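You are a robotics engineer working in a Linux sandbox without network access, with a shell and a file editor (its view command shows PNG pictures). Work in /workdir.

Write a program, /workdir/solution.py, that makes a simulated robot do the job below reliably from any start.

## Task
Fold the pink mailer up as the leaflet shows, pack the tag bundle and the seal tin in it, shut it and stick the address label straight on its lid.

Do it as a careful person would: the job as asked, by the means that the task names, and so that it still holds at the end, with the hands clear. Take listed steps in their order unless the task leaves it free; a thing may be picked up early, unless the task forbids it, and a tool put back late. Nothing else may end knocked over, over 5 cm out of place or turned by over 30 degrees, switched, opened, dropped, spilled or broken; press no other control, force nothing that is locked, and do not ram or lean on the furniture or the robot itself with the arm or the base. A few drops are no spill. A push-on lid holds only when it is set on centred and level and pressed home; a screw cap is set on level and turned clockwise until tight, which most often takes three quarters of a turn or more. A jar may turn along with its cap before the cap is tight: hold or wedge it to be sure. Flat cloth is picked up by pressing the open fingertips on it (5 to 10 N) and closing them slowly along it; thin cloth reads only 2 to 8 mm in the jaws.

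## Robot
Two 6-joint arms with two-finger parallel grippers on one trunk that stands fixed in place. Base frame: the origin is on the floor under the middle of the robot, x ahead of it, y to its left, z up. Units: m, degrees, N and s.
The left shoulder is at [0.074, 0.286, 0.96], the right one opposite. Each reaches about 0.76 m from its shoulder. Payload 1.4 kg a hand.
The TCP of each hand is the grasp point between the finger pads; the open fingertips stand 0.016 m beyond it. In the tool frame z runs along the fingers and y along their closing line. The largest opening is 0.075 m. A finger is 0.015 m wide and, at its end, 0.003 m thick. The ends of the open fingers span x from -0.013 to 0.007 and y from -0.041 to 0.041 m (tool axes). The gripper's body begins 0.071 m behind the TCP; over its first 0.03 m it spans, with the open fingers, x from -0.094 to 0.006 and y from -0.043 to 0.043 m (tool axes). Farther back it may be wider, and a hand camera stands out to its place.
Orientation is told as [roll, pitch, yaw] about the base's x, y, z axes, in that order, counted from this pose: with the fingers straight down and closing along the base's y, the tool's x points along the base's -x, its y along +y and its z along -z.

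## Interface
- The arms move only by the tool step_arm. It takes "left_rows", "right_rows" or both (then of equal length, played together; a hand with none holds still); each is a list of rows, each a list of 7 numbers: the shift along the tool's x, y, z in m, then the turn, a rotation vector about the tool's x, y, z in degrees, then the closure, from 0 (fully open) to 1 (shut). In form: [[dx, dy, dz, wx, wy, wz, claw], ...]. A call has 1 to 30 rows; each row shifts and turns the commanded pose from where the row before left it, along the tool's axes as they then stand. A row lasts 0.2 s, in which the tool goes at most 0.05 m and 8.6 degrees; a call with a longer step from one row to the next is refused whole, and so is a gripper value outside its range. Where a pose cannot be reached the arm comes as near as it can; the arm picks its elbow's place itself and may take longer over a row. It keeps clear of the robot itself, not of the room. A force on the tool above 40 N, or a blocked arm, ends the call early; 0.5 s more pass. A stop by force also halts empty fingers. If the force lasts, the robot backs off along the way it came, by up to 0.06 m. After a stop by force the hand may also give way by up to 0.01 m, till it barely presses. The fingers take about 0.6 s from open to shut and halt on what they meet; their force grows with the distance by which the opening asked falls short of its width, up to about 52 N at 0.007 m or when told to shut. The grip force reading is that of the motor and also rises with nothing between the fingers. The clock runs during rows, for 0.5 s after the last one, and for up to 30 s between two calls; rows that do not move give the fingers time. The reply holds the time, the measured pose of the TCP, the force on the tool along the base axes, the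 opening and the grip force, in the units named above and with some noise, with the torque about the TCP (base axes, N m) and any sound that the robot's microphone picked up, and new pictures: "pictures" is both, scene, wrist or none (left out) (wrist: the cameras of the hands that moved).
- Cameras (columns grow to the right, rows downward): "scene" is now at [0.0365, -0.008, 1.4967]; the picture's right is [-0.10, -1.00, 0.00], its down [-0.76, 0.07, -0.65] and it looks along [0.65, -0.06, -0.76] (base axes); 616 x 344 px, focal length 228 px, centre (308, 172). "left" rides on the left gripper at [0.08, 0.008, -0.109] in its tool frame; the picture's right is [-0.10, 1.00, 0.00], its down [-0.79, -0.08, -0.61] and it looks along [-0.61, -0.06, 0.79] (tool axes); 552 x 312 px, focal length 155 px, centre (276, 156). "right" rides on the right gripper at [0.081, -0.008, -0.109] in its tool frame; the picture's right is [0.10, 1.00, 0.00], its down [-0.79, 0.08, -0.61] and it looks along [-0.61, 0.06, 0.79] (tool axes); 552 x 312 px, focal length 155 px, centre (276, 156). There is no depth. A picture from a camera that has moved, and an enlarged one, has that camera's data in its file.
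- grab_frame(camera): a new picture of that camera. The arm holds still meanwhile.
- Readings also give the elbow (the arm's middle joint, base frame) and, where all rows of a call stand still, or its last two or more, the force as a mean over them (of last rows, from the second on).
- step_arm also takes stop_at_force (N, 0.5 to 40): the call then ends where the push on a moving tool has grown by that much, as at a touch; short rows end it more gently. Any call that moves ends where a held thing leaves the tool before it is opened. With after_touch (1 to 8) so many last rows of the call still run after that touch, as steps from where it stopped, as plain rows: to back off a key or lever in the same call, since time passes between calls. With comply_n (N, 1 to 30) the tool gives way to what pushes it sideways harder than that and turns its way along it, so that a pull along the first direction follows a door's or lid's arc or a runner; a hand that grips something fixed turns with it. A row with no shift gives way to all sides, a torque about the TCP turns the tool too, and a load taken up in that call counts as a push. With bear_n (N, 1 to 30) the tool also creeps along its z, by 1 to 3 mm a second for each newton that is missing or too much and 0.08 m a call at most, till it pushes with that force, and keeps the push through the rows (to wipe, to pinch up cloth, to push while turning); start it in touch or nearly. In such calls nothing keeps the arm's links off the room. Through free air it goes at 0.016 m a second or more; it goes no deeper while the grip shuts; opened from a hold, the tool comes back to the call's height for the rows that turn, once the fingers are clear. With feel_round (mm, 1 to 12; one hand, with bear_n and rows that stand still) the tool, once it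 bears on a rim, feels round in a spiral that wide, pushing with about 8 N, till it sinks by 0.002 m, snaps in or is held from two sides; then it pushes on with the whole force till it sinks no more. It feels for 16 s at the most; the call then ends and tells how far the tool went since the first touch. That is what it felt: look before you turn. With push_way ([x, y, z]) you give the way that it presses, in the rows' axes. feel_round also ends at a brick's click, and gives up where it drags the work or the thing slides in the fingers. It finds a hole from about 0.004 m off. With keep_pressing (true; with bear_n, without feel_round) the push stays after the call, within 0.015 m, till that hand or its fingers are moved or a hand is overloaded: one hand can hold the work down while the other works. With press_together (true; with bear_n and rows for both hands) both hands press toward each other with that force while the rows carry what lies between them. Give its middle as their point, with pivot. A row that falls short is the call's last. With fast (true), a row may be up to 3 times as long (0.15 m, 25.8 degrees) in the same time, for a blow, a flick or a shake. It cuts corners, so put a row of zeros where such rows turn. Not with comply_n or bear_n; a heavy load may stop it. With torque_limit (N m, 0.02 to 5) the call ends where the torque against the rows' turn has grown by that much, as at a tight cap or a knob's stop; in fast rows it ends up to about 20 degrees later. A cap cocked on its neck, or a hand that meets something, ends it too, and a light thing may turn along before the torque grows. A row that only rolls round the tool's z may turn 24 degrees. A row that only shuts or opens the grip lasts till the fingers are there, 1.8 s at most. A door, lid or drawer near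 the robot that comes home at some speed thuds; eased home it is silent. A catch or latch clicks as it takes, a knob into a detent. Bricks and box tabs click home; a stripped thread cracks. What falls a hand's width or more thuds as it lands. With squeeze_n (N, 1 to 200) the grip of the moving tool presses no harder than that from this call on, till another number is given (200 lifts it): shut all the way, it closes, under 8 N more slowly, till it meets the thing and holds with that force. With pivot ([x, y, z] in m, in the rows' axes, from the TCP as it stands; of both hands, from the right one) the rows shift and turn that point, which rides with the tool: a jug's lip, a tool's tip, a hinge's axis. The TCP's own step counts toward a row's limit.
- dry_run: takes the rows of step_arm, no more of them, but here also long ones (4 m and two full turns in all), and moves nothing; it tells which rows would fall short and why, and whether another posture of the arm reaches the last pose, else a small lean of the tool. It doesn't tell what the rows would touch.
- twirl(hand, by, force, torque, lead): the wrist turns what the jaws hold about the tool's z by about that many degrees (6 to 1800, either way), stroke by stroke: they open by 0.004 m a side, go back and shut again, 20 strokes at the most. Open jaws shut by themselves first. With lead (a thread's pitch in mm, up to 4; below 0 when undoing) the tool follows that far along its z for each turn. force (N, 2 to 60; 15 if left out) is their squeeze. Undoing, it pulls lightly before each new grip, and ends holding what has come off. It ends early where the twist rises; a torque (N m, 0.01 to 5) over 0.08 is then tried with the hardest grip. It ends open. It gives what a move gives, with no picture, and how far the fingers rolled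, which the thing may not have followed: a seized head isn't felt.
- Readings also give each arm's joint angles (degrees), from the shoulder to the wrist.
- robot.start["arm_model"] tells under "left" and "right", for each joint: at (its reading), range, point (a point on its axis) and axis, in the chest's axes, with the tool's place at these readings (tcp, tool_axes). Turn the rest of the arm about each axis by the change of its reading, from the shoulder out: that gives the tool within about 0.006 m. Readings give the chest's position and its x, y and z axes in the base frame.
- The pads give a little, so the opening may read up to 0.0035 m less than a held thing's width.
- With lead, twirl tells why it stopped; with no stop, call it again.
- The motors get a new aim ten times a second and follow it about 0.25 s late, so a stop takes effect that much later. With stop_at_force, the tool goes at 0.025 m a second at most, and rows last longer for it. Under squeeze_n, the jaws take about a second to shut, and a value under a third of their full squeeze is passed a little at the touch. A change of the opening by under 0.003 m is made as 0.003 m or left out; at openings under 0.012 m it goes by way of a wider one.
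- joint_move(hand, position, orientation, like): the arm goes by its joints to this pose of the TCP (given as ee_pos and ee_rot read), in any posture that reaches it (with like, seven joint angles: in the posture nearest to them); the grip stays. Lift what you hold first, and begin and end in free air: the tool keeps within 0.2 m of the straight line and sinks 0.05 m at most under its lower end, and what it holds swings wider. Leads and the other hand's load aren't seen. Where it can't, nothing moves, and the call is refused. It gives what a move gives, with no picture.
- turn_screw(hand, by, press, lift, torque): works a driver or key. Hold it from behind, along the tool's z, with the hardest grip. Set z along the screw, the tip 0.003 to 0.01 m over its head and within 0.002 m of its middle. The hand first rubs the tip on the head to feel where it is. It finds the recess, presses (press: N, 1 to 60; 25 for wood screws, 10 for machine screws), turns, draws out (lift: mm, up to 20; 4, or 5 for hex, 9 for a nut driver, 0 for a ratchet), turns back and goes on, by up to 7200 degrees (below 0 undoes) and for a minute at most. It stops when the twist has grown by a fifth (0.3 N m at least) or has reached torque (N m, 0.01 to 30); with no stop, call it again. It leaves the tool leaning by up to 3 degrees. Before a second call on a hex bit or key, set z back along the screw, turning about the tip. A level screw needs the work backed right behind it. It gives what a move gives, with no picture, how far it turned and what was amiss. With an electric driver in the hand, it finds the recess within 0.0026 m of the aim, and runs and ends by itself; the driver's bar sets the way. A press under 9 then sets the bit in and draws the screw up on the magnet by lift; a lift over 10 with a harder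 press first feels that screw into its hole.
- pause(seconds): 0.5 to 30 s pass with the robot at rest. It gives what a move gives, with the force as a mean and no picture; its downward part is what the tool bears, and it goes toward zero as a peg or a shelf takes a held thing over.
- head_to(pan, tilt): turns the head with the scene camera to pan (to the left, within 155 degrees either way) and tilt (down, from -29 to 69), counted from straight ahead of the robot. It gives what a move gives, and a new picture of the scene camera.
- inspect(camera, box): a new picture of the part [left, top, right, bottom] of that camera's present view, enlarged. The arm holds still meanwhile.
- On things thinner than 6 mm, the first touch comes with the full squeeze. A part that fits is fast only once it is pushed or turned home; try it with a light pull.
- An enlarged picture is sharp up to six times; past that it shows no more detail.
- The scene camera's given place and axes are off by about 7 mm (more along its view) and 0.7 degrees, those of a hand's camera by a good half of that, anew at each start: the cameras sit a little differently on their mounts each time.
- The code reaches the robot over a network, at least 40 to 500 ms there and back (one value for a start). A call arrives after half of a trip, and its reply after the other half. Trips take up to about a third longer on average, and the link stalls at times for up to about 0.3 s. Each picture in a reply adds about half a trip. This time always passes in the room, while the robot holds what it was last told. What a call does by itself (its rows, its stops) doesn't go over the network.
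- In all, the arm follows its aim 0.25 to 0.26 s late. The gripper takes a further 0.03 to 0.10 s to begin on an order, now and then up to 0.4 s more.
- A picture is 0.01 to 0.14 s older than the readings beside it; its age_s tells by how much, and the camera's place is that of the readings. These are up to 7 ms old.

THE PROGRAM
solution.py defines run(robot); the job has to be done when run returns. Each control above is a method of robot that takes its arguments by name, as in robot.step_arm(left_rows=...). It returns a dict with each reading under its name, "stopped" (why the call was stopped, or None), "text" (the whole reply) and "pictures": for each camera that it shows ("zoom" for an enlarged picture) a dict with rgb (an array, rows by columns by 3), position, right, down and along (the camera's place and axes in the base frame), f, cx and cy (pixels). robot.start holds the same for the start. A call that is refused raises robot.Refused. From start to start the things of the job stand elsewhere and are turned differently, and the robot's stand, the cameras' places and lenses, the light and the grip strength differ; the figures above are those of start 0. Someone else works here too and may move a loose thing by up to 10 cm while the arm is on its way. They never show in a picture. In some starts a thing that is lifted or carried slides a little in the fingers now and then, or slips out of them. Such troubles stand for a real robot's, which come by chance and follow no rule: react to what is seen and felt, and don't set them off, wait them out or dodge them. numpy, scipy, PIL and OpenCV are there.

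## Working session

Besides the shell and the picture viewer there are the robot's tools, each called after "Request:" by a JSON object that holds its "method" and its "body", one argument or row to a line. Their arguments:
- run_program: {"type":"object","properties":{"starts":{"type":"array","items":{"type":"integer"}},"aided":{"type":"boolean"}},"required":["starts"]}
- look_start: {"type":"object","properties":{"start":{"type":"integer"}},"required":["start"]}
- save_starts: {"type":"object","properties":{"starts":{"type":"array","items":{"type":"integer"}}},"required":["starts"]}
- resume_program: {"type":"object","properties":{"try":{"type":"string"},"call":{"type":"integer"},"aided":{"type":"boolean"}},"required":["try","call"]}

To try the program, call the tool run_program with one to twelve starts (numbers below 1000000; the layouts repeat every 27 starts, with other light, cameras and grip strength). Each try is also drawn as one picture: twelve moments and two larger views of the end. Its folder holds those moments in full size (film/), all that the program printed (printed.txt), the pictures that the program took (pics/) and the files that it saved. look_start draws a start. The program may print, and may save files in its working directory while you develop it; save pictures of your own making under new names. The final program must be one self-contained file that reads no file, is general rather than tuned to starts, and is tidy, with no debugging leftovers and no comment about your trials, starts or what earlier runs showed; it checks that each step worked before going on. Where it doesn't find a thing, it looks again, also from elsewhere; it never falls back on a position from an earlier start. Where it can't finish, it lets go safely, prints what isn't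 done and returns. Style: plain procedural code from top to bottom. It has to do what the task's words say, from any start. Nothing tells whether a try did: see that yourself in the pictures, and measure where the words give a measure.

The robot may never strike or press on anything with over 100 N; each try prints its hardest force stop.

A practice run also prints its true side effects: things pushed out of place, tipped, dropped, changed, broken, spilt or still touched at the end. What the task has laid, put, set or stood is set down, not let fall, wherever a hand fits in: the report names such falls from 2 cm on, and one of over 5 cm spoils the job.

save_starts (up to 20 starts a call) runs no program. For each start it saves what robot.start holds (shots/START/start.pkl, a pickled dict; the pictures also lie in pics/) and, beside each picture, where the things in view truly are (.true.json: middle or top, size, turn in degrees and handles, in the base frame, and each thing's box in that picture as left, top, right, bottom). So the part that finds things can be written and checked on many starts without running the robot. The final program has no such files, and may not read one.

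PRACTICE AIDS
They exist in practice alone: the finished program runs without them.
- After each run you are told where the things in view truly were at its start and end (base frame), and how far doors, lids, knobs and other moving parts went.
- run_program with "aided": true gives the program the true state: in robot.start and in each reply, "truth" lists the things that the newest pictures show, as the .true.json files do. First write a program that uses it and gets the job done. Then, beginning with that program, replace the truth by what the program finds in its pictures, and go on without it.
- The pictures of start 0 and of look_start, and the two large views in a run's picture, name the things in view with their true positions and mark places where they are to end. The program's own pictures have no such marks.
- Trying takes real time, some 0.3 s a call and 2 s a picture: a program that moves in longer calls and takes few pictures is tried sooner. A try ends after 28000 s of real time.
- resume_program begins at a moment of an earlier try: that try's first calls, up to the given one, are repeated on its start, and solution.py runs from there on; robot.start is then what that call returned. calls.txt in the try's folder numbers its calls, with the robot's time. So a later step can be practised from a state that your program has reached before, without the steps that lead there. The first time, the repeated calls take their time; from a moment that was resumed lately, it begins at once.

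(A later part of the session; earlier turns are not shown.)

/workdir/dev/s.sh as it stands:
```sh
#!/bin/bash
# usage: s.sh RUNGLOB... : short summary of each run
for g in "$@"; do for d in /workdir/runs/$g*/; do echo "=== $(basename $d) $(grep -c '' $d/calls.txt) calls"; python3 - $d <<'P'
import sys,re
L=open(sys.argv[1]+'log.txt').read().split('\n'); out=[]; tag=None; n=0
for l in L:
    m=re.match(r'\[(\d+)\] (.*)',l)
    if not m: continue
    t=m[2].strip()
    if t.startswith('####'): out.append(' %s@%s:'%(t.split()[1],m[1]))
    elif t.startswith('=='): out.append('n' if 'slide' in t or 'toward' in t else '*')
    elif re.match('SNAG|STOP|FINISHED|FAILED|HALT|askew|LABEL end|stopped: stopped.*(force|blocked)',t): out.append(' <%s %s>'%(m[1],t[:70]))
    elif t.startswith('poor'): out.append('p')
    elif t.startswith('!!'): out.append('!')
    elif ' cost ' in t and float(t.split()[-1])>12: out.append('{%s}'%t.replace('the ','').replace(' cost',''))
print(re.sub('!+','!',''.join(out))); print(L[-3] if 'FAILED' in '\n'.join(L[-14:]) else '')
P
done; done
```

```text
truly, at the start (base frame, m): pink mailer middle [0.462, 0.206, 0.751], turned -123.0 degrees; tag bundle middle [0.636, -0.149, 0.768], turned 81.0 degrees; pink mailer inside top [0.465, 0.203, 0.752], turned -123.0 degrees; seal tin middle [0.712, -0.161, 0.767], turned 81.0 degrees; address label middle [0.546, -0.135, 0.834], turned 81.0 degrees; pink mailer right front ear middle [0.333, 0.16, 0.751], turned to -0.0 degrees (shut 90.0, open 0.0); pink mailer right wall top middle [0.382, 0.083, 0.751], turned to -0.0 degrees (shut 90.0, open 0.0); pink mailer right outer wall middle [0.399, 0.109, 0.751], turned to -0.0 degrees (shut 90.0, open 0.0); pink mailer right inner wall middle [0.365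, 0.057, 0.751], turned to -0.0 degrees (shut 90.0, open 0.0); pink mailer front wall middle [0.391, 0.252, 0.751], turned to 0.0 degrees (shut 90.0, open 0.0); pink mailer right back ear middle [0.473, 0.07, 0.751], turned to 0.0 degrees (shut 90.0, open 0.0); pink mailer back wall middle [0.533, 0.159, 0.751], turned to -0.0 degrees (shut 90.0, open 0.0); pink mailer left front ear middle [0.451, 0.342, 0.751], turned to -0.0 degrees (shut 90.0, open 0.0); pink mailer left outer wall middle [0.524, 0.302, 0.751], turned to -0.0 degrees (shut 90.0, open 0.0); pink mailer right lid wing middle [0.551, 0.03, 0.751], turned to 0.0 degrees (shut 90.0, open 0.0); pink mailer lid middle [0.603, 0.114, 0.751], turned to 0.0 degrees (shut 90.0, open 0.0)
truly, at the end (base frame, m): pink mailer middle [0.426, 0.209, 0.751], turned -90.0 degrees; tag bundle middle [0.636, -0.149, 0.768], turned 81.0 degrees; pink mailer inside top [0.43, 0.209, 0.752], turned -90.0 degrees; seal tin middle [0.712, -0.161, 0.767], turned 81.0 degrees; address label middle [0.546, -0.135, 0.834], turned 81.0 degrees; pink mailer left lid wing middle [0.483, 0.307, 0.865], turned to -2.0 degrees (shut 90.0, open 0.0); pink mailer left wall top middle [0.426, 0.292, 0.81], turned to 73.2 degrees (shut 90.0, open 0.0); pink mailer left front ear middle [0.391, 0.292, 0.781], turned to 89.8 degrees (shut 90.0, open 0.0); pink mailer left outer wall middle [0.426, 0.295, 0.78], turned to 89.6 degrees (shut 90.0, open 0.0); pink mailer left inner wall middle [0.426, 0.289, 0.782], turned to 105.4 degrees (shut 90.0, open 0.0); pink mailer tuck flap middle [0.471, 0.208, 0.943], turned to 1.0 degrees (shut 90.0, open 0.0); pink mailer left back ear middle [0.461, 0.292, 0.781], turned to 89.5 degrees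 (shut 90.0, open 0.0); pink mailer front wall middle [0.366, 0.209, 0.779], turned to 82.7 degrees (shut 90.0, open 0.0); pink mailer lid middle [0.482, 0.208, 0.863], turned to 14.1 degrees (shut 90.0, open 0.0); pink mailer back wall middle [0.485, 0.208, 0.78], turned to 83.1 degrees (shut 90.0, open 0.0); pink mailer right front ear middle [0.39, 0.122, 0.781], turned to 82.7 degrees (shut 90.0, open 0.0)
truly, parts that move: pink mailer right front ear turns from 90 (shut) to 0 (open) degrees: -0 at the start, -0 to 141.4 on the way, 82.7 at the end; pink mailer right wall top turns from 90 (shut) to 0 (open) degrees: -0 at the start, -0.2 to 0.4 on the way, 0 at the end; pink mailer right outer wall turns from 90 (shut) to 0 (open) degrees: -0 at the start, -0 to 2.2 on the way, 0.5 at the end; pink mailer right inner wall turns from 90 (shut) to 0 (open) degrees: -0 at the start, -0 to 0.3 on the way, 0.1 at the end; pink mailer front wall turns from 90 (shut) to 0 (open) degrees: 0 at the start, -9.6 to 91.8 on the way, 82.7 at the end; pink mailer right back ear turns from 90 (shut) to 0 (open) degrees: 0 at the start, -7 to 130 on the way, 74.4 at the end; pink mailer back wall turns from 90 (shut) to 0 (open) degrees: -0 at the start, -1.1 to 107.3 on the way, 83.1 at the end; pink mailer left front ear turns from 90 (shut) to 0 (open) degrees: -0 at the start, -0 to 135.2 on the way, 89.8 at the end
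While trying to close the left side, the arms were stopped: stopped in row 9 (left hand): the force on the tool passed its limit at 44 N (the readings are from after the stop); the commanded pose is now the measured one.
While trying to close the right side, found no room to close the right side.
While trying to close the right side, found no room to close the right side.
While trying to close the right side, found no room to close the right side.
While trying to close the right side, found no room to close the right side.

start 5: the program ran to its end; ended at 448 s after 240 calls; force stops 1, the hardest at 40 N; side effects: none; picture: runs/089_start5/film.png
truly, at the start (base frame, m): pink mailer middle [0.468, 0.205, 0.751], turned -88.0 degrees; tag bundle middle [0.563, -0.299, 0.768], turned 19.0 degrees; pink mailer inside top [0.472, 0.206, 0.752], turned -88.0 degrees; seal tin middle [0.589, -0.372, 0.767], turned 19.0 degrees; address label middle [0.533, -0.214, 0.834], turned 19.0 degrees; pink mailer right front ear middle [0.389, 0.094, 0.751], turned to -0.0 degrees (shut 90.0, open 0.0); pink mailer front wall middle [0.383, 0.202, 0.751], turned to -0.0 degrees (shut 90.0, open 0.0); pink mailer right outer wall middle [0.473, 0.091, 0.751], turned to -0.0 degrees (shut 90.0, open 0.0); pink mailer right wall top middle [0.474, 0.059, 0.751], turned to 0.0 degrees (shut 90.0, open 0.0); pink mailer right inner wall middle [0.475, 0.028, 0.751], turned to 0.0 degrees (shut 90.0, open 0.0); pink mailer left front ear middle [0.38, 0.31, 0.751], turned to -0.0 degrees (shut 90.0, open 0.0); pink mailer right back ear middle [0.556, 0.101, 0.751], turned to 0.0 degrees (shut 90.0, open 0.0); pink mailer left outer wall middle [0.463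, 0.32, 0.751], turned to -0.0 degrees (shut 90.0, open 0.0); pink mailer back wall middle [0.553, 0.209, 0.751], turned to -0.0 degrees (shut 90.0, open 0.0); pink mailer left wall top middle [0.462, 0.352, 0.751], turned to 0.0 degrees (shut 90.0, open 0.0); label feeder middle [0.52, -0.176, 0.796], turned 19.0 degrees
truly, at the end (base frame, m): pink mailer middle [0.429, 0.14, 0.795], turned -79.0 degrees; tag bundle middle [0.563, -0.299, 0.768], turned 19.0 degrees; pink mailer inside top [0.433, 0.14, 0.792], turned -79.0 degrees; seal tin middle [0.589, -0.372, 0.767], turned 19.0 degrees; address label middle [0.533, -0.214, 0.834], turned 19.0 degrees; pink mailer left front ear middle [0.358, 0.236, 0.86], turned to -0.0 degrees (shut 90.0, open 0.0); pink mailer left inner wall middle [0.396, 0.314, 0.795], turned to -0.0 degrees (shut 90.0, open 0.0); pink mailer left wall top middle [0.402, 0.283, 0.795], turned to -0.0 degrees (shut 90.0, open 0.0); pink mailer left outer wall middle [0.408, 0.252, 0.795], turned to 0.5 degrees (shut 90.0, open 0.0); pink mailer front wall middle [0.378, 0.13, 0.861], turned to 1.3 degrees (shut 90.0, open 0.0); pink mailer left back ear middle [0.47, 0.258, 0.751], turned to 0.8 degrees (shut 90.0, open 0.0); swap goods board middle [0.548, -0.257, 0.754], turned 19.0 degrees; label feeder middle [0.52, -0.176, 0.796], turned 19.0 degrees; pink mailer left lid wing middle [0.558, 0.265, 0.756], turned to 12.2 degrees (shut 90.0, open 0.0)
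truly, parts that move: pink mailer right front ear turns from 90 (shut) to 0 (open) degrees: -0 at the start, -0 to 2.5 on the way, 1.4 at the end; pink mailer front wall turns from 90 (shut) to 0 (open) degrees: -0 at the start, -7.4 to 1.3 on the way, 1.3 at the end; pink mailer right outer wall turns from 90 (shut) to 0 (open) degrees: -0 at the start, -0.1 to 0.9 on the way, -0 at the end; pink mailer right wall top turns from 90 (shut) to 0 (open) degrees: 0 at the start, 0 to 0.2 on the way, 0 at the end; pink mailer right inner wall turns from 90 (shut) to 0 (open) degrees: 0 at the start, 0 to 0.1 on the way, -0 at the end; pink mailer left front ear turns from 90 (shut) to 0 (open) degrees: -0 at the start, -0 to -0 on the way, -0 at the end; pink mailer right back ear turns from 90 (shut) to 0 (open) degrees: 0 at the start, -0.2 to 0.5 on the way, 0.5 at the end; pink mailer left outer wall turns from 90 (shut) to 0 (open) degrees: -0 at the start, -0 to 0.5 on the way, 0.5 at the end
While trying to raise the front wall, the arms were stopped: stopped in row 13 (left hand): the force on the tool passed its limit at 40 N (the readings are from after the stop); the commanded pose is now the measured one.
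While trying to stand the back wall up, found no room to bend the back wall over.
While trying to stand the back wall up, found no room to bend the back wall over.
While trying to stand the back wall up, found no room to bend the back wall over.
While trying to stand the back wall up, found no room to bend the back wall over.

start 6: the program ran to its end; ended at 546 s after 338 calls; force stops 0; side effects: swap box front is still touched; swap box left front ear is still touched; swap box left dust is still touched; picture: runs/089_start6/film.png
truly, at the start (base frame, m): pink mailer middle [0.457, 0.295, 0.751], turned -67.0 degrees; tag bundle middle [0.627, -0.156, 0.768], turned 38.0 degrees; pink mailer inside top [0.46, 0.296, 0.752], turned -67.0 degrees; seal tin middle [0.675, -0.216, 0.767], turned 38.0 degrees; address label middle [0.572, -0.084, 0.834], turned 38.0 degrees; pink mailer front wall middle [0.379, 0.261, 0.751], turned to -0.0 degrees (shut 90.0, open 0.0); pink mailer right front ear middle [0.422, 0.162, 0.751], turned to -0.0 degrees (shut 90.0, open 0.0); pink mailer left front ear middle [0.338, 0.361, 0.751], turned to -0.0 degrees (shut 90.0, open 0.0); pink mailer right outer wall middle [0.502, 0.189, 0.751], turned to -0.0 degrees (shut 90.0, open 0.0); pink mailer right wall top middle [0.514, 0.16, 0.751], turned to 0.0 degrees (shut 90.0, open 0.0); pink mailer right inner wall middle [0.526, 0.132, 0.751], turned to 0.0 degrees (shut 90.0, open 0.0); pink mailer left outer wall middle [0.412, 0.4, 0.751], turned to -0.0 degrees (shut 90.0, open 0.0); pink mailer back wall middle [0.535, 0.328, 0.751], turned to -0.0 degrees (shut 90.0, open 0.0); pink mailer left wall top middle [0.399, 0.429, 0.751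], turned to 0.0 degrees (shut 90.0, open 0.0); pink mailer right back ear middle [0.576, 0.228, 0.751], turned to 0.0 degrees (shut 90.0, open 0.0); pink mailer left inner wall middle [0.387, 0.457, 0.751], turned to 0.0 degrees (shut 90.0, open 0.0)
truly, at the end (base frame, m): pink mailer middle [0.191, 0.366, 0.861], turned 2.0 degrees; tag bundle middle [0.627, -0.156, 0.768], turned 38.0 degrees; pink mailer inside top [0.192, 0.37, 0.861], turned 2.0 degrees; seal tin middle [0.675, -0.216, 0.767], turned 38.0 degrees; address label middle [0.572, -0.084, 0.834], turned 38.0 degrees; pink mailer left lid wing middle [0.241, 0.497, 0.981], turned to 6.7 degrees (shut 90.0, open 0.0); pink mailer left back ear middle [0.179, 0.445, 0.971], turned to 0.0 degrees (shut 90.0, open 0.0); pink mailer lid middle [0.267, 0.5, 0.885], turned to 43.2 degrees (shut 90.0, open 0.0); pink mailer tuck flap middle [0.336, 0.536, 0.906], turned to -0.0 degrees (shut 90.0, open 0.0); pink mailer back wall middle [0.21, 0.448, 0.868], turned to 9.4 degrees (shut 90.0, open 0.0); pink mailer left outer wall middle [0.158, 0.365, 0.971], turned to -0.4 degrees (shut 90.0, open 0.0); pink mailer left wall top middle [0.149, 0.364, 1.001], turned to -0.1 degrees (shut 90.0, open 0.0); pink mailer left inner wall middle [0.14, 0.364, 1.031], turned to -0.0 degrees (shut 90.0, open 0.0); pink mailer right lid wing middle [0.297, 0.502, 0.79], turned to 0.0 degrees (shut 90.0, open 0.0); pink mailer left front ear middle [0.125, 0.295, 0.927], turned to -90.9 degrees (shut 90.0, open 0.0); pink mailer right back ear middle [0.24, 0.448, 0.764], turned to -0.0 degrees (shut 90.0, open 0.0)
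truly, parts that move: pink mailer front wall turns from 90 (shut) to 0 (open) degrees: -0 at the start, -10.1 to -0 on the way, -1.1 at the end; pink mailer right front ear turns from 90 (shut) to 0 (open) degrees: -0 at the start, -0 to 2.1 on the way, 2.1 at the end; pink mailer left front ear turns from 90 (shut) to 0 (open) degrees: -0 at the start, -92 to -0 on the way, -90.9 at the end; pink mailer right outer wall turns from 90 (shut) to 0 (open) degrees: -0 at the start, -0 to -0 on the way, -0 at the end; pink mailer right wall top turns from 90 (shut) to 0 (open) degrees: 0 at the start, -0.1 to 0 on the way, -0 at the end; pink mailer right inner wall turns from 90 (shut) to 0 (open) degrees: 0 at the start, 0 to 0.1 on the way, 0.1 at the end; pink mailer left outer wall turns from 90 (shut) to 0 (open) degrees: -0 at the start, -0.4 to 0.1 on the way, -0.4 at the end; pink mailer back wall turns from 90 (shut) to 0 (open) degrees: -0 at the start, -2.1 to 10.4 on the way, 9.4 at the end
 room to push the mailer.
While trying to slide the blank to the desk's edge, found no room to push the mailer.
While trying to slide the blank to the desk's edge, found no room to push the mailer.
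While trying to slide the blank to the desk's edge, found no room to push the mailer.
While trying to slide the blank to the desk's edge, found no room to push the mailer.
While trying to slide the blank to the desk's edge, found no room to push the mailer.
While trying to slide the blank to the desk's edge, found no room to push the mailer.
While trying to slide the blank to the desk's edge, found no room to push the mailer.
While trying to slide the blank to the desk's edge, found no room to push the mailer.
While trying to slide the blank to the desk's edge, found no room to push the mailer.
While trying to slide the blank to the desk's edge, found no room to push the mailer.
While trying to slide the blank to the desk's edge, found no room to push the mailer.
While trying to slide the blank to the desk's edge, found no room to push the mailer.
While trying to slide the blank to the desk's edge, found no room to push the mailer.
While trying to lift the lid, could not slide the blank to the desk's edge.
While trying to slide the blank to the desk's edge, found no room to push the mailer.
While trying to slide the blank to the desk's edge, found no room to push the mailer.
While trying to slide the blank to the desk's edge, found no room to push the mailer.
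While trying to slide the blank to the desk's edge, found no room to push the mailer.
While trying to slide the blank to the desk's edge, found no room to push the mailer.
While trying to slide the blank to the desk's edge, found no room to push the mailer.
While trying to slide the blank to the desk's edge, found no room to push the mailer.
While trying to slide the blank to the desk's edge, found no room to push the mailer.
While trying to slide the blank to the desk's edge, found no room to push the mailer.
While trying to slide the blank to the desk's edge, found no room to push the mailer.
While trying to slide the blank to the desk's edge, found no room to push the mailer.
While trying to slide the blank to the desk's edge, found no room to push the mailer.
While trying to slide the blank to the desk's edge, found no room to push the mailer.
While trying to slide the blank to the desk's edge, found no room to push the mailer.
While trying to lift the lid, could not slide the blank to the desk's edge.

start 7: the program ran to its end; ended at 1050 s after 529 calls; force stops 0; side effects: none; picture: runs/089_start7/film.png
truly, at the start (base frame, m): pink mailer middle [0.415, 0.256, 0.751], turned -106.0 degrees; tag bundle middle [0.506, -0.145, 0.768], turned -171.0 degrees; pink mailer inside top [0.419, 0.255, 0.752], turned -106.0 degrees; seal tin middle [0.495, -0.069, 0.767], turned -171.0 degrees; address label middle [0.52, -0.235, 0.834], turned -171.0 degrees; pink mailer right front ear middle [0.305, 0.176, 0.751], turned to -0.0 degrees (shut 90.0, open 0.0); pink mailer right outer wall middle [0.383, 0.145, 0.751], turned to -0.0 degrees (shut 90.0, open 0.0); pink mailer front wall middle [0.334, 0.28, 0.751], turned to -0.0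 degrees (shut 90.0, open 0.0); pink mailer right wall top middle [0.374, 0.115, 0.751], turned to 0.0 degrees (shut 90.0, open 0.0); pink mailer right inner wall middle [0.365, 0.086, 0.751], turned to 0.0 degrees (shut 90.0, open 0.0); pink mailer right back ear middle [0.465, 0.129, 0.751], turned to 0.0 degrees (shut 90.0, open 0.0); pink mailer back wall middle [0.497, 0.232, 0.751], turned to -0.0 degrees (shut 90.0, open 0.0); pink mailer left front ear middle [0.366, 0.383, 0.751], turned to -0.0 degrees (shut 90.0, open 0.0); pink mailer left outer wall middle [0.448, 0.366, 0.751], turned to -0.0 degrees (shut 90.0, open 0.0); pink mailer left wall top middle [0.457, 0.396, 0.751], turned to 0.0 degrees (shut 90.0, open 0.0); pink mailer right lid wing middle [0.551, 0.112, 0.751], turned to 0.0 degrees (shut 90.0, open 0.0)
truly, at the end (base frame, m): pink mailer middle [0.386, 0.194, 0.751], turned -90.0 degrees; tag bundle middle [0.506, -0.145, 0.768], turned -171.0 degrees; pink mailer inside top [0.39, 0.194, 0.752], turned -90.0 degrees; seal tin middle [0.495, -0.069, 0.767], turned -171.0 degrees; address label middle [0.52, -0.235, 0.834], turned -171.0 degrees; pink mailer left wall top middle [0.387, 0.316, 0.799], turned to 31.1 degrees (shut 90.0, open 0.0); pink mailer left inner wall middle [0.387, 0.291, 0.813], turned to 73.6 degrees (shut 90.0, open 0.0); pink mailer left lid wing middle [0.465, 0.29, 0.865], turned to 33.5 degrees (shut 90.0, open 0.0); pink mailer left front ear middle [0.334, 0.28, 0.788], turned to 83.4 degrees (shut 90.0, open 0.0); pink mailer left outer wall middle [0.387, 0.298, 0.774], turned to 51.4 degrees (shut 90.0, open 0.0); pink mailer left back ear middle [0.425, 0.28, 0.783], turned to 83.6 degrees (shut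 90.0, open 0.0); pink mailer tuck flap middle [0.505, 0.194, 0.934], turned to 0.2 degrees (shut 90.0, open 0.0); pink mailer front wall middle [0.313, 0.194, 0.774], turned to 52.9 degrees (shut 90.0, open 0.0); pink mailer lid middle [0.475, 0.194, 0.859], turned to -9.1 degrees (shut 90.0, open 0.0); pink mailer back wall middle [0.449, 0.194, 0.779], turned to 77.5 degrees (shut 90.0, open 0.0); label feeder middle [0.526, -0.275, 0.796], turned -171.0 degrees
truly, parts that move: pink mailer right front ear turns from 90 (shut) to 0 (open) degrees: -0 at the start, -0 to 139.8 on the way, 81.2 at the end; pink mailer right outer wall turns from 90 (shut) to 0 (open) degrees: -0 at the start, -0.1 to 1.1 on the way, 0.3 at the end; pink mailer front wall turns from 90 (shut) to 0 (open) degrees: -0 at the start, -7.8 to 91 on the way, 52.9 at the end; pink mailer right wall top turns from 90 (shut) to 0 (open) degrees: 0 at the start, -0.1 to 0.3 on the way, -0 at the end; pink mailer right inner wall turns from 90 (shut) to 0 (open) degrees: 0 at the start, 0 to 0.2 on the way, 0.1 at the end; pink mailer right back ear turns from 90 (shut) to 0 (open) degrees: 0 at the start, -6.4 to 134.9 on the way, 77.8 at the end; pink mailer back wall turns from 90 (shut) to 0 (open) degrees: -0 at the start, -1 to 107.6 on the way, 77.5 at the end; pink mailer left front ear turns from 90 (shut) to 0 (open) degrees: -0 at the start, -0 to 141.9 on the way, 83.4 at the end

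start 8: the program ran to its end; ended at 636 s after 293 calls; force stops 0; side effects: swap box front is still touched; picture: runs/089_start8/film.png
truly, at the start (base frame, m): pink mailer middle [0.343, 0.175, 0.751], turned -96.0 degrees; tag bundle middle [0.485, -0.161, 0.768], turned -178.0 degrees; pink mailer inside top [0.347, 0.175, 0.752], turned -96.0 degrees; seal tin middle [0.483, -0.084, 0.767], turned -178.0 degrees; address label middle [0.488, -0.251, 0.834], turned -178.0 degrees; pink mailer front wall middle [0.259, 0.184, 0.751], turned to -0.0 degrees (shut 90.0, open 0.0); pink mailer right front ear middle [0.249, 0.076, 0.751], turned to -0.0 degrees (shut 90.0, open 0.0); pink mailer right outer wall middle [0.331, 0.061, 0.751], turned to 0.0 degrees (shut 90.0, open 0.0); pink mailer right wall top middle [0.328, 0.03, 0.751], turned to 0.0 degrees (shut 90.0, open 0.0); pink mailer back wall middle [0.427, 0.167, 0.751], turned to -0.0 degrees (shut 90.0, open 0.0); pink mailer right back ear middle [0.415, 0.059, 0.751], turned to 0.0 degrees (shut 90.0, open 0.0); pink mailer right inner wall middle [0.325, -0.001, 0.751], turned to 0.0 degrees (shut 90.0, open 0.0); pink mailer left front ear middle [0.271, 0.291, 0.751], turned to -0.0 degrees (shut 90.0, open 0.0); pink mailer left outer wall middle [0.355, 0.29, 0.751], turned to -0.0 degrees (shut 90.0, open 0.0); pink mailer left wall top middle [0.358, 0.321, 0.751], turned to 0.0 degrees (shut 90.0, open 0.0); pink mailer left back ear middle [0.437, 0.274, 0.751], turned to 0.0 degrees (shut 90.0, open 0.0)
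truly, at the end (base frame, m): pink mailer middle [0.34, -0.471, 0.96], turned 153.0 degrees; tag bundle middle [0.417, -0.2, 0.768], turned -171.0 degrees; pink mailer inside top [0.342, -0.469, 0.957], turned 153.0 degrees; seal tin middle [0.425, -0.153, 0.767], turned 180.0 degrees; address label middle [0.488, -0.265, 0.846], turned -178.0 degrees; pink mailer right front ear middle [0.217, -0.492, 0.977], turned to 82.0 degrees (shut 90.0, open 0.0); pink mailer front wall middle [0.299, -0.507, 1.011], turned to -60.3 degrees (shut 90.0, open 0.0); pink mailer right outer wall middle [0.257, -0.414, 0.947], turned to -64.8 degrees (shut 90.0, open 0.0); pink mailer right wall top middle [0.243, -0.393, 0.964], turned to 46.5 degrees (shut 90.0, open 0.0); pink mailer right inner wall middle [0.217, -0.38, 0.953], turned to 19.8 degrees (shut 90.0, open 0.0); pink mailer left front ear middle [0.362, -0.567, 1.04], turned to 77.9 degrees (shut 90.0, open 0.0); pink mailer back wall middle [0.386, -0.407, 0.93], turned to -14.5 degrees (shut 90.0, open 0.0); pink mailer right back ear middle [0.317, -0.379, 0.877], turned to 78.7 degrees (shut 90.0, open 0.0); pink mailer left outer wall middle [0.435, -0.522, 0.998], turned to 6.3 degrees (shut 90.0, open 0.0); pink mailer left wall top middle [0.46, -0.538, 1.005], turned to 49.3 degrees (shut 90.0, open 0.0); pink mailer left back ear middle [0.462, -0.455, 0.939], turned to 81.4 degrees (shut 90.0, open 0.0)
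truly, parts that move: pink mailer front wall turns from 90 (shut) to 0 (open) degrees: -0 at the start, -65.5 to 89.1 on the way, -60.3 at the end; pink mailer right front ear turns from 90 (shut) to 0 (open) degrees: -0 at the start, -0 to 141.7 on the way, 82 at the end; pink mailer right outer wall turns from 90 (shut) to 0 (open) degrees: 0 at the start, -64.8 to 0.9 on the way, -64.8 at the end; pink mailer right wall top turns from 90 (shut) to 0 (open) degrees: 0 at the start, -0.2 to 46.5 on the way, 46.5 at the end; pink mailer back wall turns from 90 (shut) to 0 (open) degrees: -0 at the start, -14.5 to 108.6 on the way, -14.5 at the end; pink mailer right back ear turns from 90 (shut) to 0 (open) degrees: 0 at the start, -6.4 to 135.9 on the way, 78.7 at the end; pink mailer right inner wall turns from 90 (shut) to 0 (open) degrees: 0 at the start, 0 to 19.8 on the way, 19.8 at the end; pink mailer left front ear turns from 90 (shut) to 0 (open) degrees: -0 at the start, -0 to 134.4 on the way, 77.9 at the end
While trying to close the left side, the side slipped off the finger.
While trying to close the left side, found no room to hold the mailer.
While trying to close the left side, found no room to hold the mailer.
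While trying to close the left side, found no room to hold the mailer.

start 10: the program ran to its end; ended at 954 s after 461 calls; force stops 1, the hardest at 43 N; side effects: none; picture: runs/089_start10/film.png
truly, at the start (base frame, m): pink mailer middle [0.363, 0.185, 0.751], turned -104.0 degrees; tag bundle middle [0.446, -0.17, 0.768], turned -106.0 degrees; pink mailer inside top [0.367, 0.184, 0.752], turned -104.0 degrees; seal tin middle [0.372, -0.149, 0.767], turned -106.0 degrees; address label middle [0.533, -0.194, 0.834], turned -106.0 degrees; pink mailer right inner wall middle [0.319, 0.014, 0.751], turned to 0.0 degrees (shut 90.0, open 0.0); pink mailer right wall top middle [0.327, 0.043, 0.751], turned to 0.0 degrees (shut 90.0, open 0.0); pink mailer right front ear middle [0.256, 0.101, 0.751], turned to -0.0 degrees (shut 90.0, open 0.0); pink mailer right outer wall middle [0.335, 0.074, 0.751], turned to -0.0 degrees (shut 90.0, open 0.0); swap goods board middle [0.49, -0.182, 0.754], turned -106.0 degrees; pink mailer front wall middle [0.281, 0.206, 0.751], turned to 0.0 degrees (shut 90.0, open 0.0); pink mailer right back ear middle [0.417, 0.06, 0.751], turned to 0.0 degrees (shut 90.0, open 0.0); pink mailer right lid wing middle [0.504, 0.047, 0.751], turned to 0.0 degrees (shut 90.0, open 0.0); label feeder middle [0.572, -0.205, 0.796], turned -106.0 degrees; pink mailer back wall middle [0.445, 0.164, 0.751], turned to -0.0 degrees (shut 90.0, open 0.0); pink mailer left front ear middle [0.309, 0.311, 0.751], turned to -0.0 degrees (shut 90.0, open 0.0)
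truly, at the end (base frame, m): pink mailer middle [0.418, 0.184, 0.751], turned -88.0 degrees; tag bundle middle [0.446, -0.17, 0.768], turned -106.0 degrees; pink mailer inside top [0.422, 0.184, 0.752], turned -88.0 degrees; seal tin middle [0.372, -0.149, 0.767], turned -106.0 degrees; address label middle [0.533, -0.194, 0.834], turned -106.0 degrees; pink mailer left inner wall middle [0.414, 0.291, 0.82], turned to 79.2 degrees (shut 90.0, open 0.0); pink mailer left wall top middle [0.413, 0.309, 0.797], turned to 3.5 degrees (shut 90.0, open 0.0); pink mailer left lid wing middle [0.474, 0.286, 0.865], turned to -5.3 degrees (shut 90.0, open 0.0); pink mailer left front ear middle [0.362, 0.27, 0.787], turned to 80.0 degrees (shut 90.0, open 0.0); pink mailer left outer wall middle [0.414, 0.289, 0.773], turned to 50.0 degrees (shut 90.0, open 0.0); pink mailer tuck flap middle [0.468, 0.186, 0.943], turned to 0.9 degrees (shut 90.0, open 0.0); pink mailer left back ear middle [0.45, 0.27, 0.781], turned to 88.4 degrees (shut 90.0, open 0.0); pink mailer lid middle [0.476, 0.186, 0.863], turned to 13.4 degrees (shut 90.0, open 0.0); pink mailer front wall middle [0.345, 0.181, 0.774], turned to 53.2 degrees (shut 90.0, open 0.0); pink mailer back wall middle [0.478, 0.187, 0.78], turned to 82.5 degrees (shut 90.0, open 0.0); mailer leaflet middle [0.683, 0.513, 0.883], turned -77.0 degrees
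truly, parts that move: pink mailer right inner wall turns from 90 (shut) to 0 (open) degrees: 0 at the start, 0 to 3.3 on the way, 0.8 at the end; pink mailer right wall top turns from 90 (shut) to 0 (open) degrees: 0 at the start, -0.4 to 3.4 on the way, 0.8 at the end; pink mailer right front ear turns from 90 (shut) to 0 (open) degrees: -0 at the start, -0 to 137.7 on the way, 79.7 at the end; pink mailer right outer wall turns from 90 (shut) to 0 (open) degrees: -0 at the start, -0.1 to 4 on the way, 0.2 at the end; pink mailer front wall turns from 90 (shut) to 0 (open) degrees: 0 at the start, -4.4 to 91.9 on the way, 53.2 at the end; pink mailer right back ear turns from 90 (shut) to 0 (open) degrees: 0 at the start, -6.5 to 135.3 on the way, 76.3 at the end; pink mailer right lid wing turns from 90 (shut) to 0 (open) degrees: 0 at the start, 0 to 0.1 on the way, 0.1 at the end; pink mailer back wall turns from 90 (shut) to 0 (open) degrees: -0 at the start, -1.4 to 91.8 on the way, 82.5 at the end
While trying to lift the lid, the blank did not tilt over the edge.
While trying to close the left side, the arms were stopped: stopped in row 7 (left hand): the force on the tool passed its limit at 43 N (the readings are from after the stop); the commanded pose is now the measured one.
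While trying to close the left side, the arms were stopped: stopped in row 3 (left hand): the arm was blocked; the commanded pose is now the measured one.

start 11: the program ran to its end; ended at 896 s after 429 calls; force stops 0; side effects: none; picture: runs/089_start11/film.png
truly, at the start (base frame, m): pink mailer middle [0.455, 0.035, 0.751], turned -88.0 degrees; tag bundle middle [0.707, -0.144, 0.769], turned -179.0 degrees; pink mailer inside top [0.459, 0.035, 0.752], turned -88.0 degrees; seal tin middle [0.706, -0.067, 0.769], turned -179.0 degrees; pink mailer front wall middle [0.37, 0.032, 0.751], turned to -0.0 degrees (shut 90.0, open 0.0); pink mailer right front ear middle [0.374, -0.076, 0.751], turned to -0.0 degrees (shut 90.0, open 0.0); pink mailer left front ear middle [0.368, 0.14, 0.751], turned to -0.0 degrees (shut 90.0, open 0.0); pink mailer right inner wall middle [0.459, -0.142, 0.751], turned to 0.0 degrees (shut 90.0, open 0.0); pink mailer right wall top middle [0.459, -0.112, 0.751], turned to 0.0 degrees (shut 90.0, open 0.0); pink mailer right outer wall middle [0.458, -0.08, 0.751], turned to 0.0 degrees (shut 90.0, open 0.0); pink mailer left outer wall middle [0.451, 0.15, 0.751], turned to -0.0 degrees (shut 90.0, open 0.0); pink mailer left wall top middle [0.451, 0.181, 0.751], turned to 0.0 degrees (shut 90.0, open 0.0); pink mailer left inner wall middle [0.45, 0.212, 0.751], turned to 0.0 degrees (shut 90.0, open 0.0); pink mailer right back ear middle [0.541, -0.071, 0.751], turned to 0.0 degrees (shut 90.0, open 0.0); pink mailer back wall middle [0.54, 0.037, 0.751], turned to 0.0 degrees (shut 90.0, open 0.0); pink mailer left back ear middle [0.535, 0.145, 0.751], turned to -0.0 degrees (shut 90.0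, open 0.0)
truly, at the end (base frame, m): pink mailer middle [0.438, 0.083, 0.751], turned -93.0 degrees; tag bundle middle [0.702, -0.143, 0.769], turned -178.0 degrees; pink mailer inside top [0.442, 0.083, 0.752], turned -93.0 degrees; seal tin middle [0.699, -0.066, 0.769], turned -178.0 degrees; address label middle [0.706, -0.234, 0.835], turned -178.0 degrees; pink mailer left inner wall middle [0.447, 0.26, 0.751], turned to 0.0 degrees (shut 90.0, open 0.0); pink mailer left front ear middle [0.36, 0.195, 0.751], turned to 0.0 degrees (shut 90.0, open 0.0); pink mailer left wall top middle [0.445, 0.229, 0.751], turned to 0.0 degrees (shut 90.0, open 0.0); pink mailer left outer wall middle [0.444, 0.198, 0.751], turned to -0.0 degrees (shut 90.0, open 0.0)
truly, parts that move: pink mailer front wall turns from 90 (shut) to 0 (open) degrees: -0 at the start, -0 to -0 on the way, 0 at the end; pink mailer right front ear turns from 90 (shut) to 0 (open) degrees: -0 at the start, -0 to -0 on the way, 0 at the end; pink mailer left front ear turns from 90 (shut) to 0 (open) degrees: -0 at the start, -0 to -0 on the way, 0 at the end; pink mailer right inner wall turns from 90 (shut) to 0 (open) degrees: 0 at the start, 0 to 0 on the way, -0 at the end; pink mailer right wall top turns from 90 (shut) to 0 (open) degrees: 0 at the start, 0 to 0.1 on the way, 0 at the end; pink mailer right outer wall turns from 90 (shut) to 0 (open) degrees: 0 at the start, -0.1 to 0.5 on the way, -0 at the end; pink mailer left outer wall turns from 90 (shut) to 0 (open) degrees: -0 at the start, -0.1 to -0 on the way, -0 at the end; pink mailer left wall top turns from 90 (shut) to 0 (open) degrees: 0 at the start, -0.1 to 0.1 on the way, 0 at the end
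While trying to lift the lid, could not slide the blank to the desk's edge.
While trying to lift the lid, could not slide the blank to the desk's edge.
While trying to raise the back wall, found no room to bend the back wall over.
While trying to raise the back wall, found no room to bend the back wall over.
While trying to raise the back wall, found no room to bend the back wall over.
While trying to raise the back wall, found no room to bend the back wall over.
```

```bash
cd /workdir; dev/s.sh 089 | cut -c1-700; for s in 1 2 3 4 7 8 10; do echo "--- $s"; awk '/#### over/{p=1} /#### bright/{p=0} p' runs/089_start$s/log.txt | grep  'peek\|look\|bend left' | cut -c1-120 | head -9; done
```

```text
=== 089_start1 486 calls
 ready@0:nnn back@182:*n half@229:* front@247:* over@264:* bright@282:* bleft@301:* fright@320:* fleft@338:* sleft@357:*{hold mailer 19.8}ppp*{hold mailer 18.6}p!pp*{hold mailer 15.9}p <469 SNAG the side slipped off the finger>p*{hold mailer 24.0} <480 SNAG the jaws missed the front>p <486 FAILED         ^^^^^^^^^^^^^^^^^^^^^^^^^^^^^^^^^^^^^>
RuntimeError: could not close the left side
=== 089_start10 461 calls
 ready@0: back@76:*nn <113 SNAG the blank did not tilt over the edge>*n half@159:*{bend back wall over 24.0} front@176:* over@194:* bright@212:*{prop back wall 15.3} bleft@230:* fright@251:* fleft@269:* sleft@289:*{hold mailer 19.6} <325 stopped: stopped in row 7 (left hand): the force on the tool passed it> <325 STOP []> <325 SNAG the arms were stopped: stopped in row 7 (left hand): the force on>*{hold mailer 18.6}*{hold mailer 18.3} <412 stopped: stopped in row 3 (left hand): the arm was blocked; the comman> <412 STOP []> <412 SNAG the arms were stopped: stopped in row 3 (left hand): the arm was >*{hold mailer 18.7} <461 FAILED         ^^^^^^^^^^^^^^^^^^^^^^^^^^^^^^^^^^^^^>
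RuntimeError: could not close the left side
=== 089_start11 429 calls
 ready@0: back@75:*nnnnnpnnpnnnnnnpn <248 SNAG could not slide the blank to the desk's edge>*nnpnnnnpnpnnpnnnpnnp <424 SNAG could not slide the blank to the desk's edge> half@425:*{bend back wall over 121.3} <425 SNAG found no room to bend the back wall over>*{bend back wall over 83.9} <426 SNAG found no room to bend the back wall over>*{bend back wall over 165.9} <427 SNAG found no room to bend the back wall over>*{bend back wall over 166.5} <428 SNAG found no room to bend the back wall over> <429 FAILED         ^^^^^^^^^^^^^^^^^^^^^^^^^^^^^^^^^^^^^>
RuntimeError: could not raise the back wall
=== 089_start2 448 calls
 ready@0: back@75:*nn half@134:* front@151:* over@168:* bright@185:* bleft@203:* fright@223:* fleft@241:* sleft@260:*{hold mailer 17.3}*{hold mailer 19.2}*{hold mailer 21.0}*{hold mailer 20.3} <448 FAILED         ^^^^^^^^^^^^^^^^^^^^^^^^^^^^^^^^^^^^^>
RuntimeError: could not close the left side
=== 089_start3 322 calls
 ready@0: back@75:*nn half@135:*** front@182:* over@199:* bright@216:*{prop back wall 12.3} bleft@234:* fright@253:* fleft@271:* sleft@290:*{hold mailer 18.0} <307 SNAG the side slipped off the finger>p*{hold mailer 104.4} <313 SNAG found no room to hold the mailer>p*{hold mailer 125.1} <316 SNAG found no room to hold the mailer>p*{hold mailer 123.3} <319 SNAG found no room to hold the mailer>p <322 FAILED         ^^^^^^^^^^^^^^^^^^^^^^^^^^^^^^^^^^^^^>
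RuntimeError: could not close the left side
=== 089_start4 405 calls
 ready@0: back@76:*nnp half@135:* front@151:* over@168:* bright@186:* bleft@204:* fright@224:* fleft@243:* sleft@263:*{hold mailer 20.9} <299 stopped: stopped in row 9 (left hand): the force on the tool passed it> <299 STOP []> <299 SNAG the arms were stopped: stopped in row 9 (left hand): the force on>p*{hold mailer 19.1}pp*{hold mailer 17.7}pp sright@397:*{close right side 32.3} <397 SNAG found no room to close the right side>p*{close right side 32.3} <399 SNAG found no room to close the right side>p*{close right side 32.3} <401 SNAG found no room to close the right side>p*{close right side 32.3} <403 SNAG found no room to close the right side>p <405 FAILED        ^^^^^^^^^^^^^^^^^^^^^^^^^
RuntimeError: could not close the right side
=== 089_start5 240 calls
 ready@0:n back@158:*n half@204:* front@223:* <227 stopped: stopped in row 13 (left hand): the force on the tool passed i> <227 STOP []> <227 SNAG the arms were stopped: stopped in row 13 (left hand): the force o>p over@234:*{bend back wall over 29.4} <234 SNAG found no room to bend the back wall over>p*{bend back wall over 33.6} <237 SNAG found no room to bend the back wall over>*{bend back wall over 40.2} <238 SNAG found no room to bend the back wall over>*{bend back wall over 35.1} <239 SNAG found no room to bend the back wall over> <240 FAILED      ^^^^^^^^^^^^^^^^^^^^^^^^^^^^^^^^^^^^^>
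RuntimeError: could not stand the back wall up
=== 089_start6 338 calls
 ready@0:nn back@168:*n <197 SNAG the wing slipped out>p*n{push mailer inf} <203 SNAG found no room to push the mailer>pn{push mailer inf} <206 SNAG found no room to push the mailer>pn{push mailer inf} <209 SNAG found no room to push the mailer>pn{push mailer inf} <212 SNAG found no room to push the mailer>pn{push mailer inf} <215 SNAG found no room to push the mailer>pn{push mailer inf} <218 SNAG found no room to push the mailer>pn{push mailer inf} <221 SNAG found no room to push the mailer>pn{push mailer inf} <224 SNAG found no room to push the mailer>pn{push mailer inf} <227 SNAG found no room to push the mailer>pn{push mailer inf} <230 SNAG found no room to push the mailer>pn{push mailer
RuntimeError: could not lift the lid
=== 089_start7 529 calls
 ready@0:n back@157:*n half@204:* front@220:* over@237:* bright@255:*{prop back wall 14.9} bleft@273:* fright@293:* fleft@311:* sleft@331:*{hold mailer 19.8}*{hold mailer 19.1}*{hold mailer 19.0}*{hold mailer 19.6} <529 FAILED         ^^^^^^^^^^^^^^^^^^^^^^^^^^^^^^^^^^^^^>
RuntimeError: could not close the left side
=== 089_start8 293 calls
 ready@0: back@76:*nn half@134:* front@150:* over@167:* bright@185:*{prop back wall 14.6} bleft@203:* fright@223:* fleft@241:* sleft@261:*{hold mailer 22.1} <277 SNAG the side slipped off the finger>p*{hold mailer 118.6} <284 SNAG found no room to hold the mailer>p*{hold mailer 120.8} <287 SNAG found no room to hold the mailer>p*{hold mailer 114.7} <290 SNAG found no room to hold the mailer>p <293 FAILED         ^^^^^^^^^^^^^^^^^^^^^^^^^^^^^^^^^^^^^>
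RuntimeError: could not close the left side
--- 1
[276]     bend left lag [ 1 -4  2] push 0.9
[277]     peek T(384 175 751 -78 t0)  front 48 back 143 lid 26 RBE -6 LG 16
[282]   look (389 173 -79 t0) 0.77 T(384 175 751 -78 t0)  front 48 back 85 lid 13 LG 16
--- 2
[179]     bend left lag [ 0 -5  2] push 0.9
[180]     peek T(407 126 751 -81 t0)  front 45 back 141 lid 26 RBE -6 LG 11
[185]   look (398 128 -80 t0) 0.90 T(407 126 751 -81 t0)  front 45 back 87 lid 12 LG 11
--- 3
[210]     bend left lag [ 1 -2  2] push 0.9
[211]     peek T(397 150 751 -78 t0)  front 47 back 143 lid 26 RBE -6 LG 13
[216]   look (409 144 -79 t0) 0.89 T(397 150 751 -78 t0)  front 47 back 85 lid 13 LG 13
--- 4
[180]     bend left lag [-1 -2  4] push 0.9
[181]     peek T(421 219 751 -79 t0)  front 45 back 140 lid 27 RBE -7 LG 16
[186]   look (424 219 -78 t0) 0.74 T(421 219 751 -78 t0)  front 45 back 86 lid 13 LG 16
--- 7
[249]     bend left lag [ 0 -1  2] push 0.9
[250]     peek T(390 197 751 -80 t0)  front 46 back 142 lid 27 RBE -6 LG 16
[255]   look (388 206 -78 t0) 0.79 T(390 197 751 -80 t0)  front 46 back 85 lid 13 LG 16
--- 8
[179]     bend left lag [ 1 -6  1] push 0.9
[180]     peek T(393 197 751 -80 t0)  front 45 back 142 lid 26 RBE -6 LG 16
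[185]   look (393 204 -79 t0) 0.88 T(393 197 751 -80 t0)  front 45 back 85 lid 12 LG 16
--- 10
[206]     bend left lag [0 0 3] push 0.9
[207]     peek T(408 196 751 -80 t0)  front 46 back 142 lid 27 RBE -6 LG 16
[212]   look (404 198 -79 t0) 0.92 T(408 196 751 -80 t0)  front 46 back 86 lid 13 LG 16
```

```bash
cd /workdir; for s in 2 3 4 7 10 1; do echo "--- $s"; awk '/#### sleft/{p=1;n=0} /== close/{n++} n>1{p=0} p' runs/089_start$s/log.txt | grep -v '^  \+[~^F]\|held thing\|####\|==\|close the' | cut -c1-150 | sed 's/RFE [0-9?/]* RBE [0-9?/]* //' | head -16; done
```

```text
--- 2
[260] hold the mailer cost 17.3
[265] grip right front [ 0.03  -0.088  0.   ] opening 0.0013
[267]     peek T(401 151 775 -90 t24)  front 64 back 75 lid 10 LFE 81 LBE 85
[277]   look (389 146 -91 t0) 0.82 T(399 144 751 -91 t0)  front 89 back 75 lid 10 LFE 86 LBE 86 LW ?/42 LG ?/15
[277] push the back wall upright cost 0.4
[282]     peek T(399 144 751 -91 t0)  front 89 back 92 lid 20 LG 11
[292]     peek T(399 144 751 -91 t0)  front 89 back 71 LFE 90 LBE 93 LW 90 LR 29 LL 86 LG 14
[294]     peek T(399 144 751 -91 t0)  front 89 back 72 LFE 90 LBE 92 LW 90 LR 24 LL 100 LG 14
[296]     peek T(400 144 751 -91 t0)  front 89 back 73 LFE 90 LBE 90 LW 90 LR 27 LL 116 LG 14
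[305] heard 
[306]     peek T(401 144 751 -91 t0)  front 89 back 81 LFE 90 LBE 90 LW 90 LR 58 LL 121 LG 10
[314]   look (404 151 -88 t0) 0.80 T(413 149 751 -88 t0)  front 52 back 80 lid 9/0 LFE 82 LBE 86/82 LW 51 LR 31/40 LL 73/66 LG 11
[315]   look (405 151 -88 t0) 0.82 T(413 149 751 -88 t0)  front 52 back 80/85 lid 9/0 LFE 82 LBE 86/80 LW 51 LR 31/42 LL 73/66 LG 11
--- 3
[290] hold the mailer cost 18.0
[295] grip right front [ 0.03  -0.088  0.   ] opening 0.0014
[297]     peek T(382 161 775 -89 t24)  front 65 back 76 lid 11 LFE 79 LBE 80
[307]   look (392 147 -91 t0) 0.79 T(381 153 751 -91 t0)  front 89 back 76/71 lid 11/16 LFE 79 LBE 80 LW ?/15 LR ?/39 LL ?/11 LG ?/14
[307] SNAG the side slipped off the finger
[311] poor look 0.00 T(371 -484 992 157 t119)  front -38/127 back -36/107 RW -67/-12 RR 57/0 RG -38/0 LFE 79/56 LBE ?/143 LW 7/117 LR
[313]   look (524 -537 179 t0) 0.08 T(370 -484 993 157 t119)  front -37/31 back -36/47 lid ?/24 RW -67/0 RR 57/0 RG -38/0 LFE 79/6
--- 4
[263] hold the mailer cost 20.9
[267] grip right front [ 0.04  -0.088  0.   ] opening 0.0016
[269]     peek T(418 215 773 -90 t23)  front 65 back 76 lid 11 LFE 79 LBE 88
[279]   look (418 205 -91 t0) 0.65 T(418 206 751 -92 t1)  front 89 back 76 lid 11 LFE 86 LBE 88 LW ?/48 LG ?/17
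[279] push the back wall upright cost 0.9
[284]     peek T(418 206 753 -92 t2)  front 91 back 90 lid 23 LBE 88 LG 16
[293]     peek T(418 207 751 -92 t1)  front 89 back 63 LFE 90 LBE 92 LW 90 LR 25 LL 82 LG 54
[295]     peek T(418 206 751 -92 t1)  front 89 back 64 LFE 90 LBE 91 LW 90 LR 18 LL 96 LG 54
[298]     peek T(419 206 751 -92 t0)  front 88 back 64 LFE 90 LBE 91 LW 90 LR 11 LL 104 LG 54
[299]   stopped: stopped in row 9 (left hand): the force on the tool passed its limit at 44 N (the readings
[299] STOP []
[299] SNAG the arms were stopped: stopped in row 9 (left hand): the force on the tool passed its limit at 44 N (the readings are from after the stop);
[306] poor look 0.60 T(438 208 751 -89 t0)  front 53/57 back 66/59 lid 11/19 LFE 79 LBE 86 LW 51/84 LR 22/0 LL 62/0 LG 53
[307]   look (441 207 -89 t0) 0.66 T(438 208 751 -89 t0)  front 53 back 66 lid 11 LFE 79/73 LBE 86 LW 51/89 LR 22/0 LL 62/0 LG 53
--- 7
[331] hold the mailer cost 19.8
[336] grip right front [ 0.04  -0.088  0.   ] opening 0.0015
[338]     peek T(376 196 773 -91 t23)  front 65 back 75 lid 10 LFE 83 LBE 83
[348]   look (371 196 -91 t0) 0.73 T(373 187 751 -92 t1)  front 90 back 73 lid 10 LFE 86 LBE 84 LW ?/41 LG ?/17
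[348] push the back wall upright cost 1.1
[353]     peek T(372 187 751 -92 t1)  front 90 back 92 lid 19 LBE 88 LG 16
[363]     peek T(373 188 751 -92 t1)  front 89 back 71 LFE 90 LBE 93 LW 90 LR 32 LL 79 LG 15
[365]     peek T(372 188 751 -92 t1)  front 89 back 71 LFE 90 LBE 92 LW 90 LR 22 LL 99 LG 15
[368]     peek T(373 188 751 -92 t0)  front 88 back 73 LFE 90 LBE 90 LW 90 LR 25 LL 115 LG 15
[380] heard 
[381]     peek T(376 189 751 -93 t0)  front 88 back 82 LFE 90 LBE 90 LW 90 LR 57 LL 123 LG 11
[389]   look (388 200 -88 t0) 0.81 T(389 191 751 -90 t0)  front 52 back 80 lid 10 LFE 83 LBE 84 LW 47 LR 31/26 LL 74/82 LG 12
[390]   look (388 200 -88 t0) 0.81 T(389 191 751 -90 t0)  front 52 back 80 lid 10/0 LFE 83 LBE 84 LW 47 LR 31/23 LL 74/85 LG 12
--- 10
[289] hold the mailer cost 19.6
[293] grip right front [ 0.03  -0.088  0.   ] opening 0.0017
[295]     peek T(396 188 775 -91 t25)  front 64 back 75 lid 11 LFE 80 LBE 88
[305]   look (391 184 -91 t0) 0.88 T(397 183 751 -92 t0)  front 89 back 75 lid 11 LFE 85 LBE 88 LW ?/44 LG ?/17
[305] push the back wall upright cost 0.9
[310]     peek T(397 183 751 -92 t0)  front 89 back 92 lid 22 LBE 88 LG 16
[320]     peek T(397 183 751 -92 t0)  front 89 back 63 LFE 91 LBE 93 LW 90 LR 26 LL 80 LG 54
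[322]     peek T(397 183 751 -92 t0)  front 89 back 63 LFE 91 LBE 92 LW 90 LR 18 LL 95 LG 54
[324]     peek T(398 183 751 -92 t0)  front 88 back 63 LFE 103 LBE 91 LW 91 LR 12 LL 104 LG 54
[325]   stopped: stopped in row 7 (left hand): the force on the tool passed its limit at 43 N (the readings
[325] STOP []
[325] SNAG the arms were stopped: stopped in row 7 (left hand): the force on the tool passed its limit at 43 N (the readings are from after the stop);
[332]   look (405 183 -91 t0) 0.69 T(411 181 751 -91 t0)  front 51 back 66/62 lid 11/17 LFE 80/76 LBE 87 LW 51/86 LR 21/0 LL 60/0 LG
--- 1
[357] hold the mailer cost 19.8
[361] grip right front [ 0.03  -0.088  0.   ] opening 0.0016
[363]     peek T(368 163 774 -90 t25)  front 65 back 75 lid 10 LFE 78 LBE 86
[373] poor look 0.40 T(366 151 751 -91 t1)  front 90/82 back 75/57 lid 10/29 LFE 78/81 LBE 86 LW ?/52 LG ?/11
[373]   look (356 149 -90 t0) 0.40 T(366 151 751 -91 t1)  front 90/82 back 75/57 lid 10/29 LFE 78/81 LBE 86 LW ?/52 LG ?/11
[373] push the back wall upright cost 0.5
[378]     peek T(365 153 753 -90 t2)  front 92 back 92 lid 31 tuck -5 LBE 86 LG 16
[387]     peek T(365 153 751 -91 t1)  front 90 back 84 LFE 80 LBE 86 LR 42 LG 16
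[389]     peek T(365 153 751 -91 t1)  front 90 back 84 LFE 78 LBE 86 LR 42 LG 16
[392]     peek T(365 155 751 -91 t1)  front 90 back 79 LFE 94 LBE 86 LR 42 LG 16
[400] heard 
[401]     peek T(365 156 751 -91 t1)  front 90 back 79 LFE 90 LBE 86 LR 42
[409] poor look 0.37 T(380 158 751 -89 t0)  front 53/83 back 79/64 lid 14/28 RW ?/14 LFE 78/64 LBE 86/90 LW 2/38 LR 42/-9 LL -0/27 L
[411]   look (369 155 -88 t0) 0.38 T(380 158 751 -89 t0)  front 53/83 back 79/64 lid 14/28 RW ?/14 LFE 78/66 LBE 86/89 LW 2/37 LR 42
[412] poor look 0.43 T(380 158 751 -89 t0)  front 53/85 back 79/64 lid 14/28 RW ?/17 LFE 78/62 LBE 86 LW 2/35 LR 42/-8 LL -0/31 LG 1
[414]   look (369 155 -88 t0) 0.43 T(380 158 751 -89 t0)  front 53/85 back 79/64 lid 14/28 RW ?/17 LFE 78/62 LBE 86 LW 2/35 LR 42/-8
```

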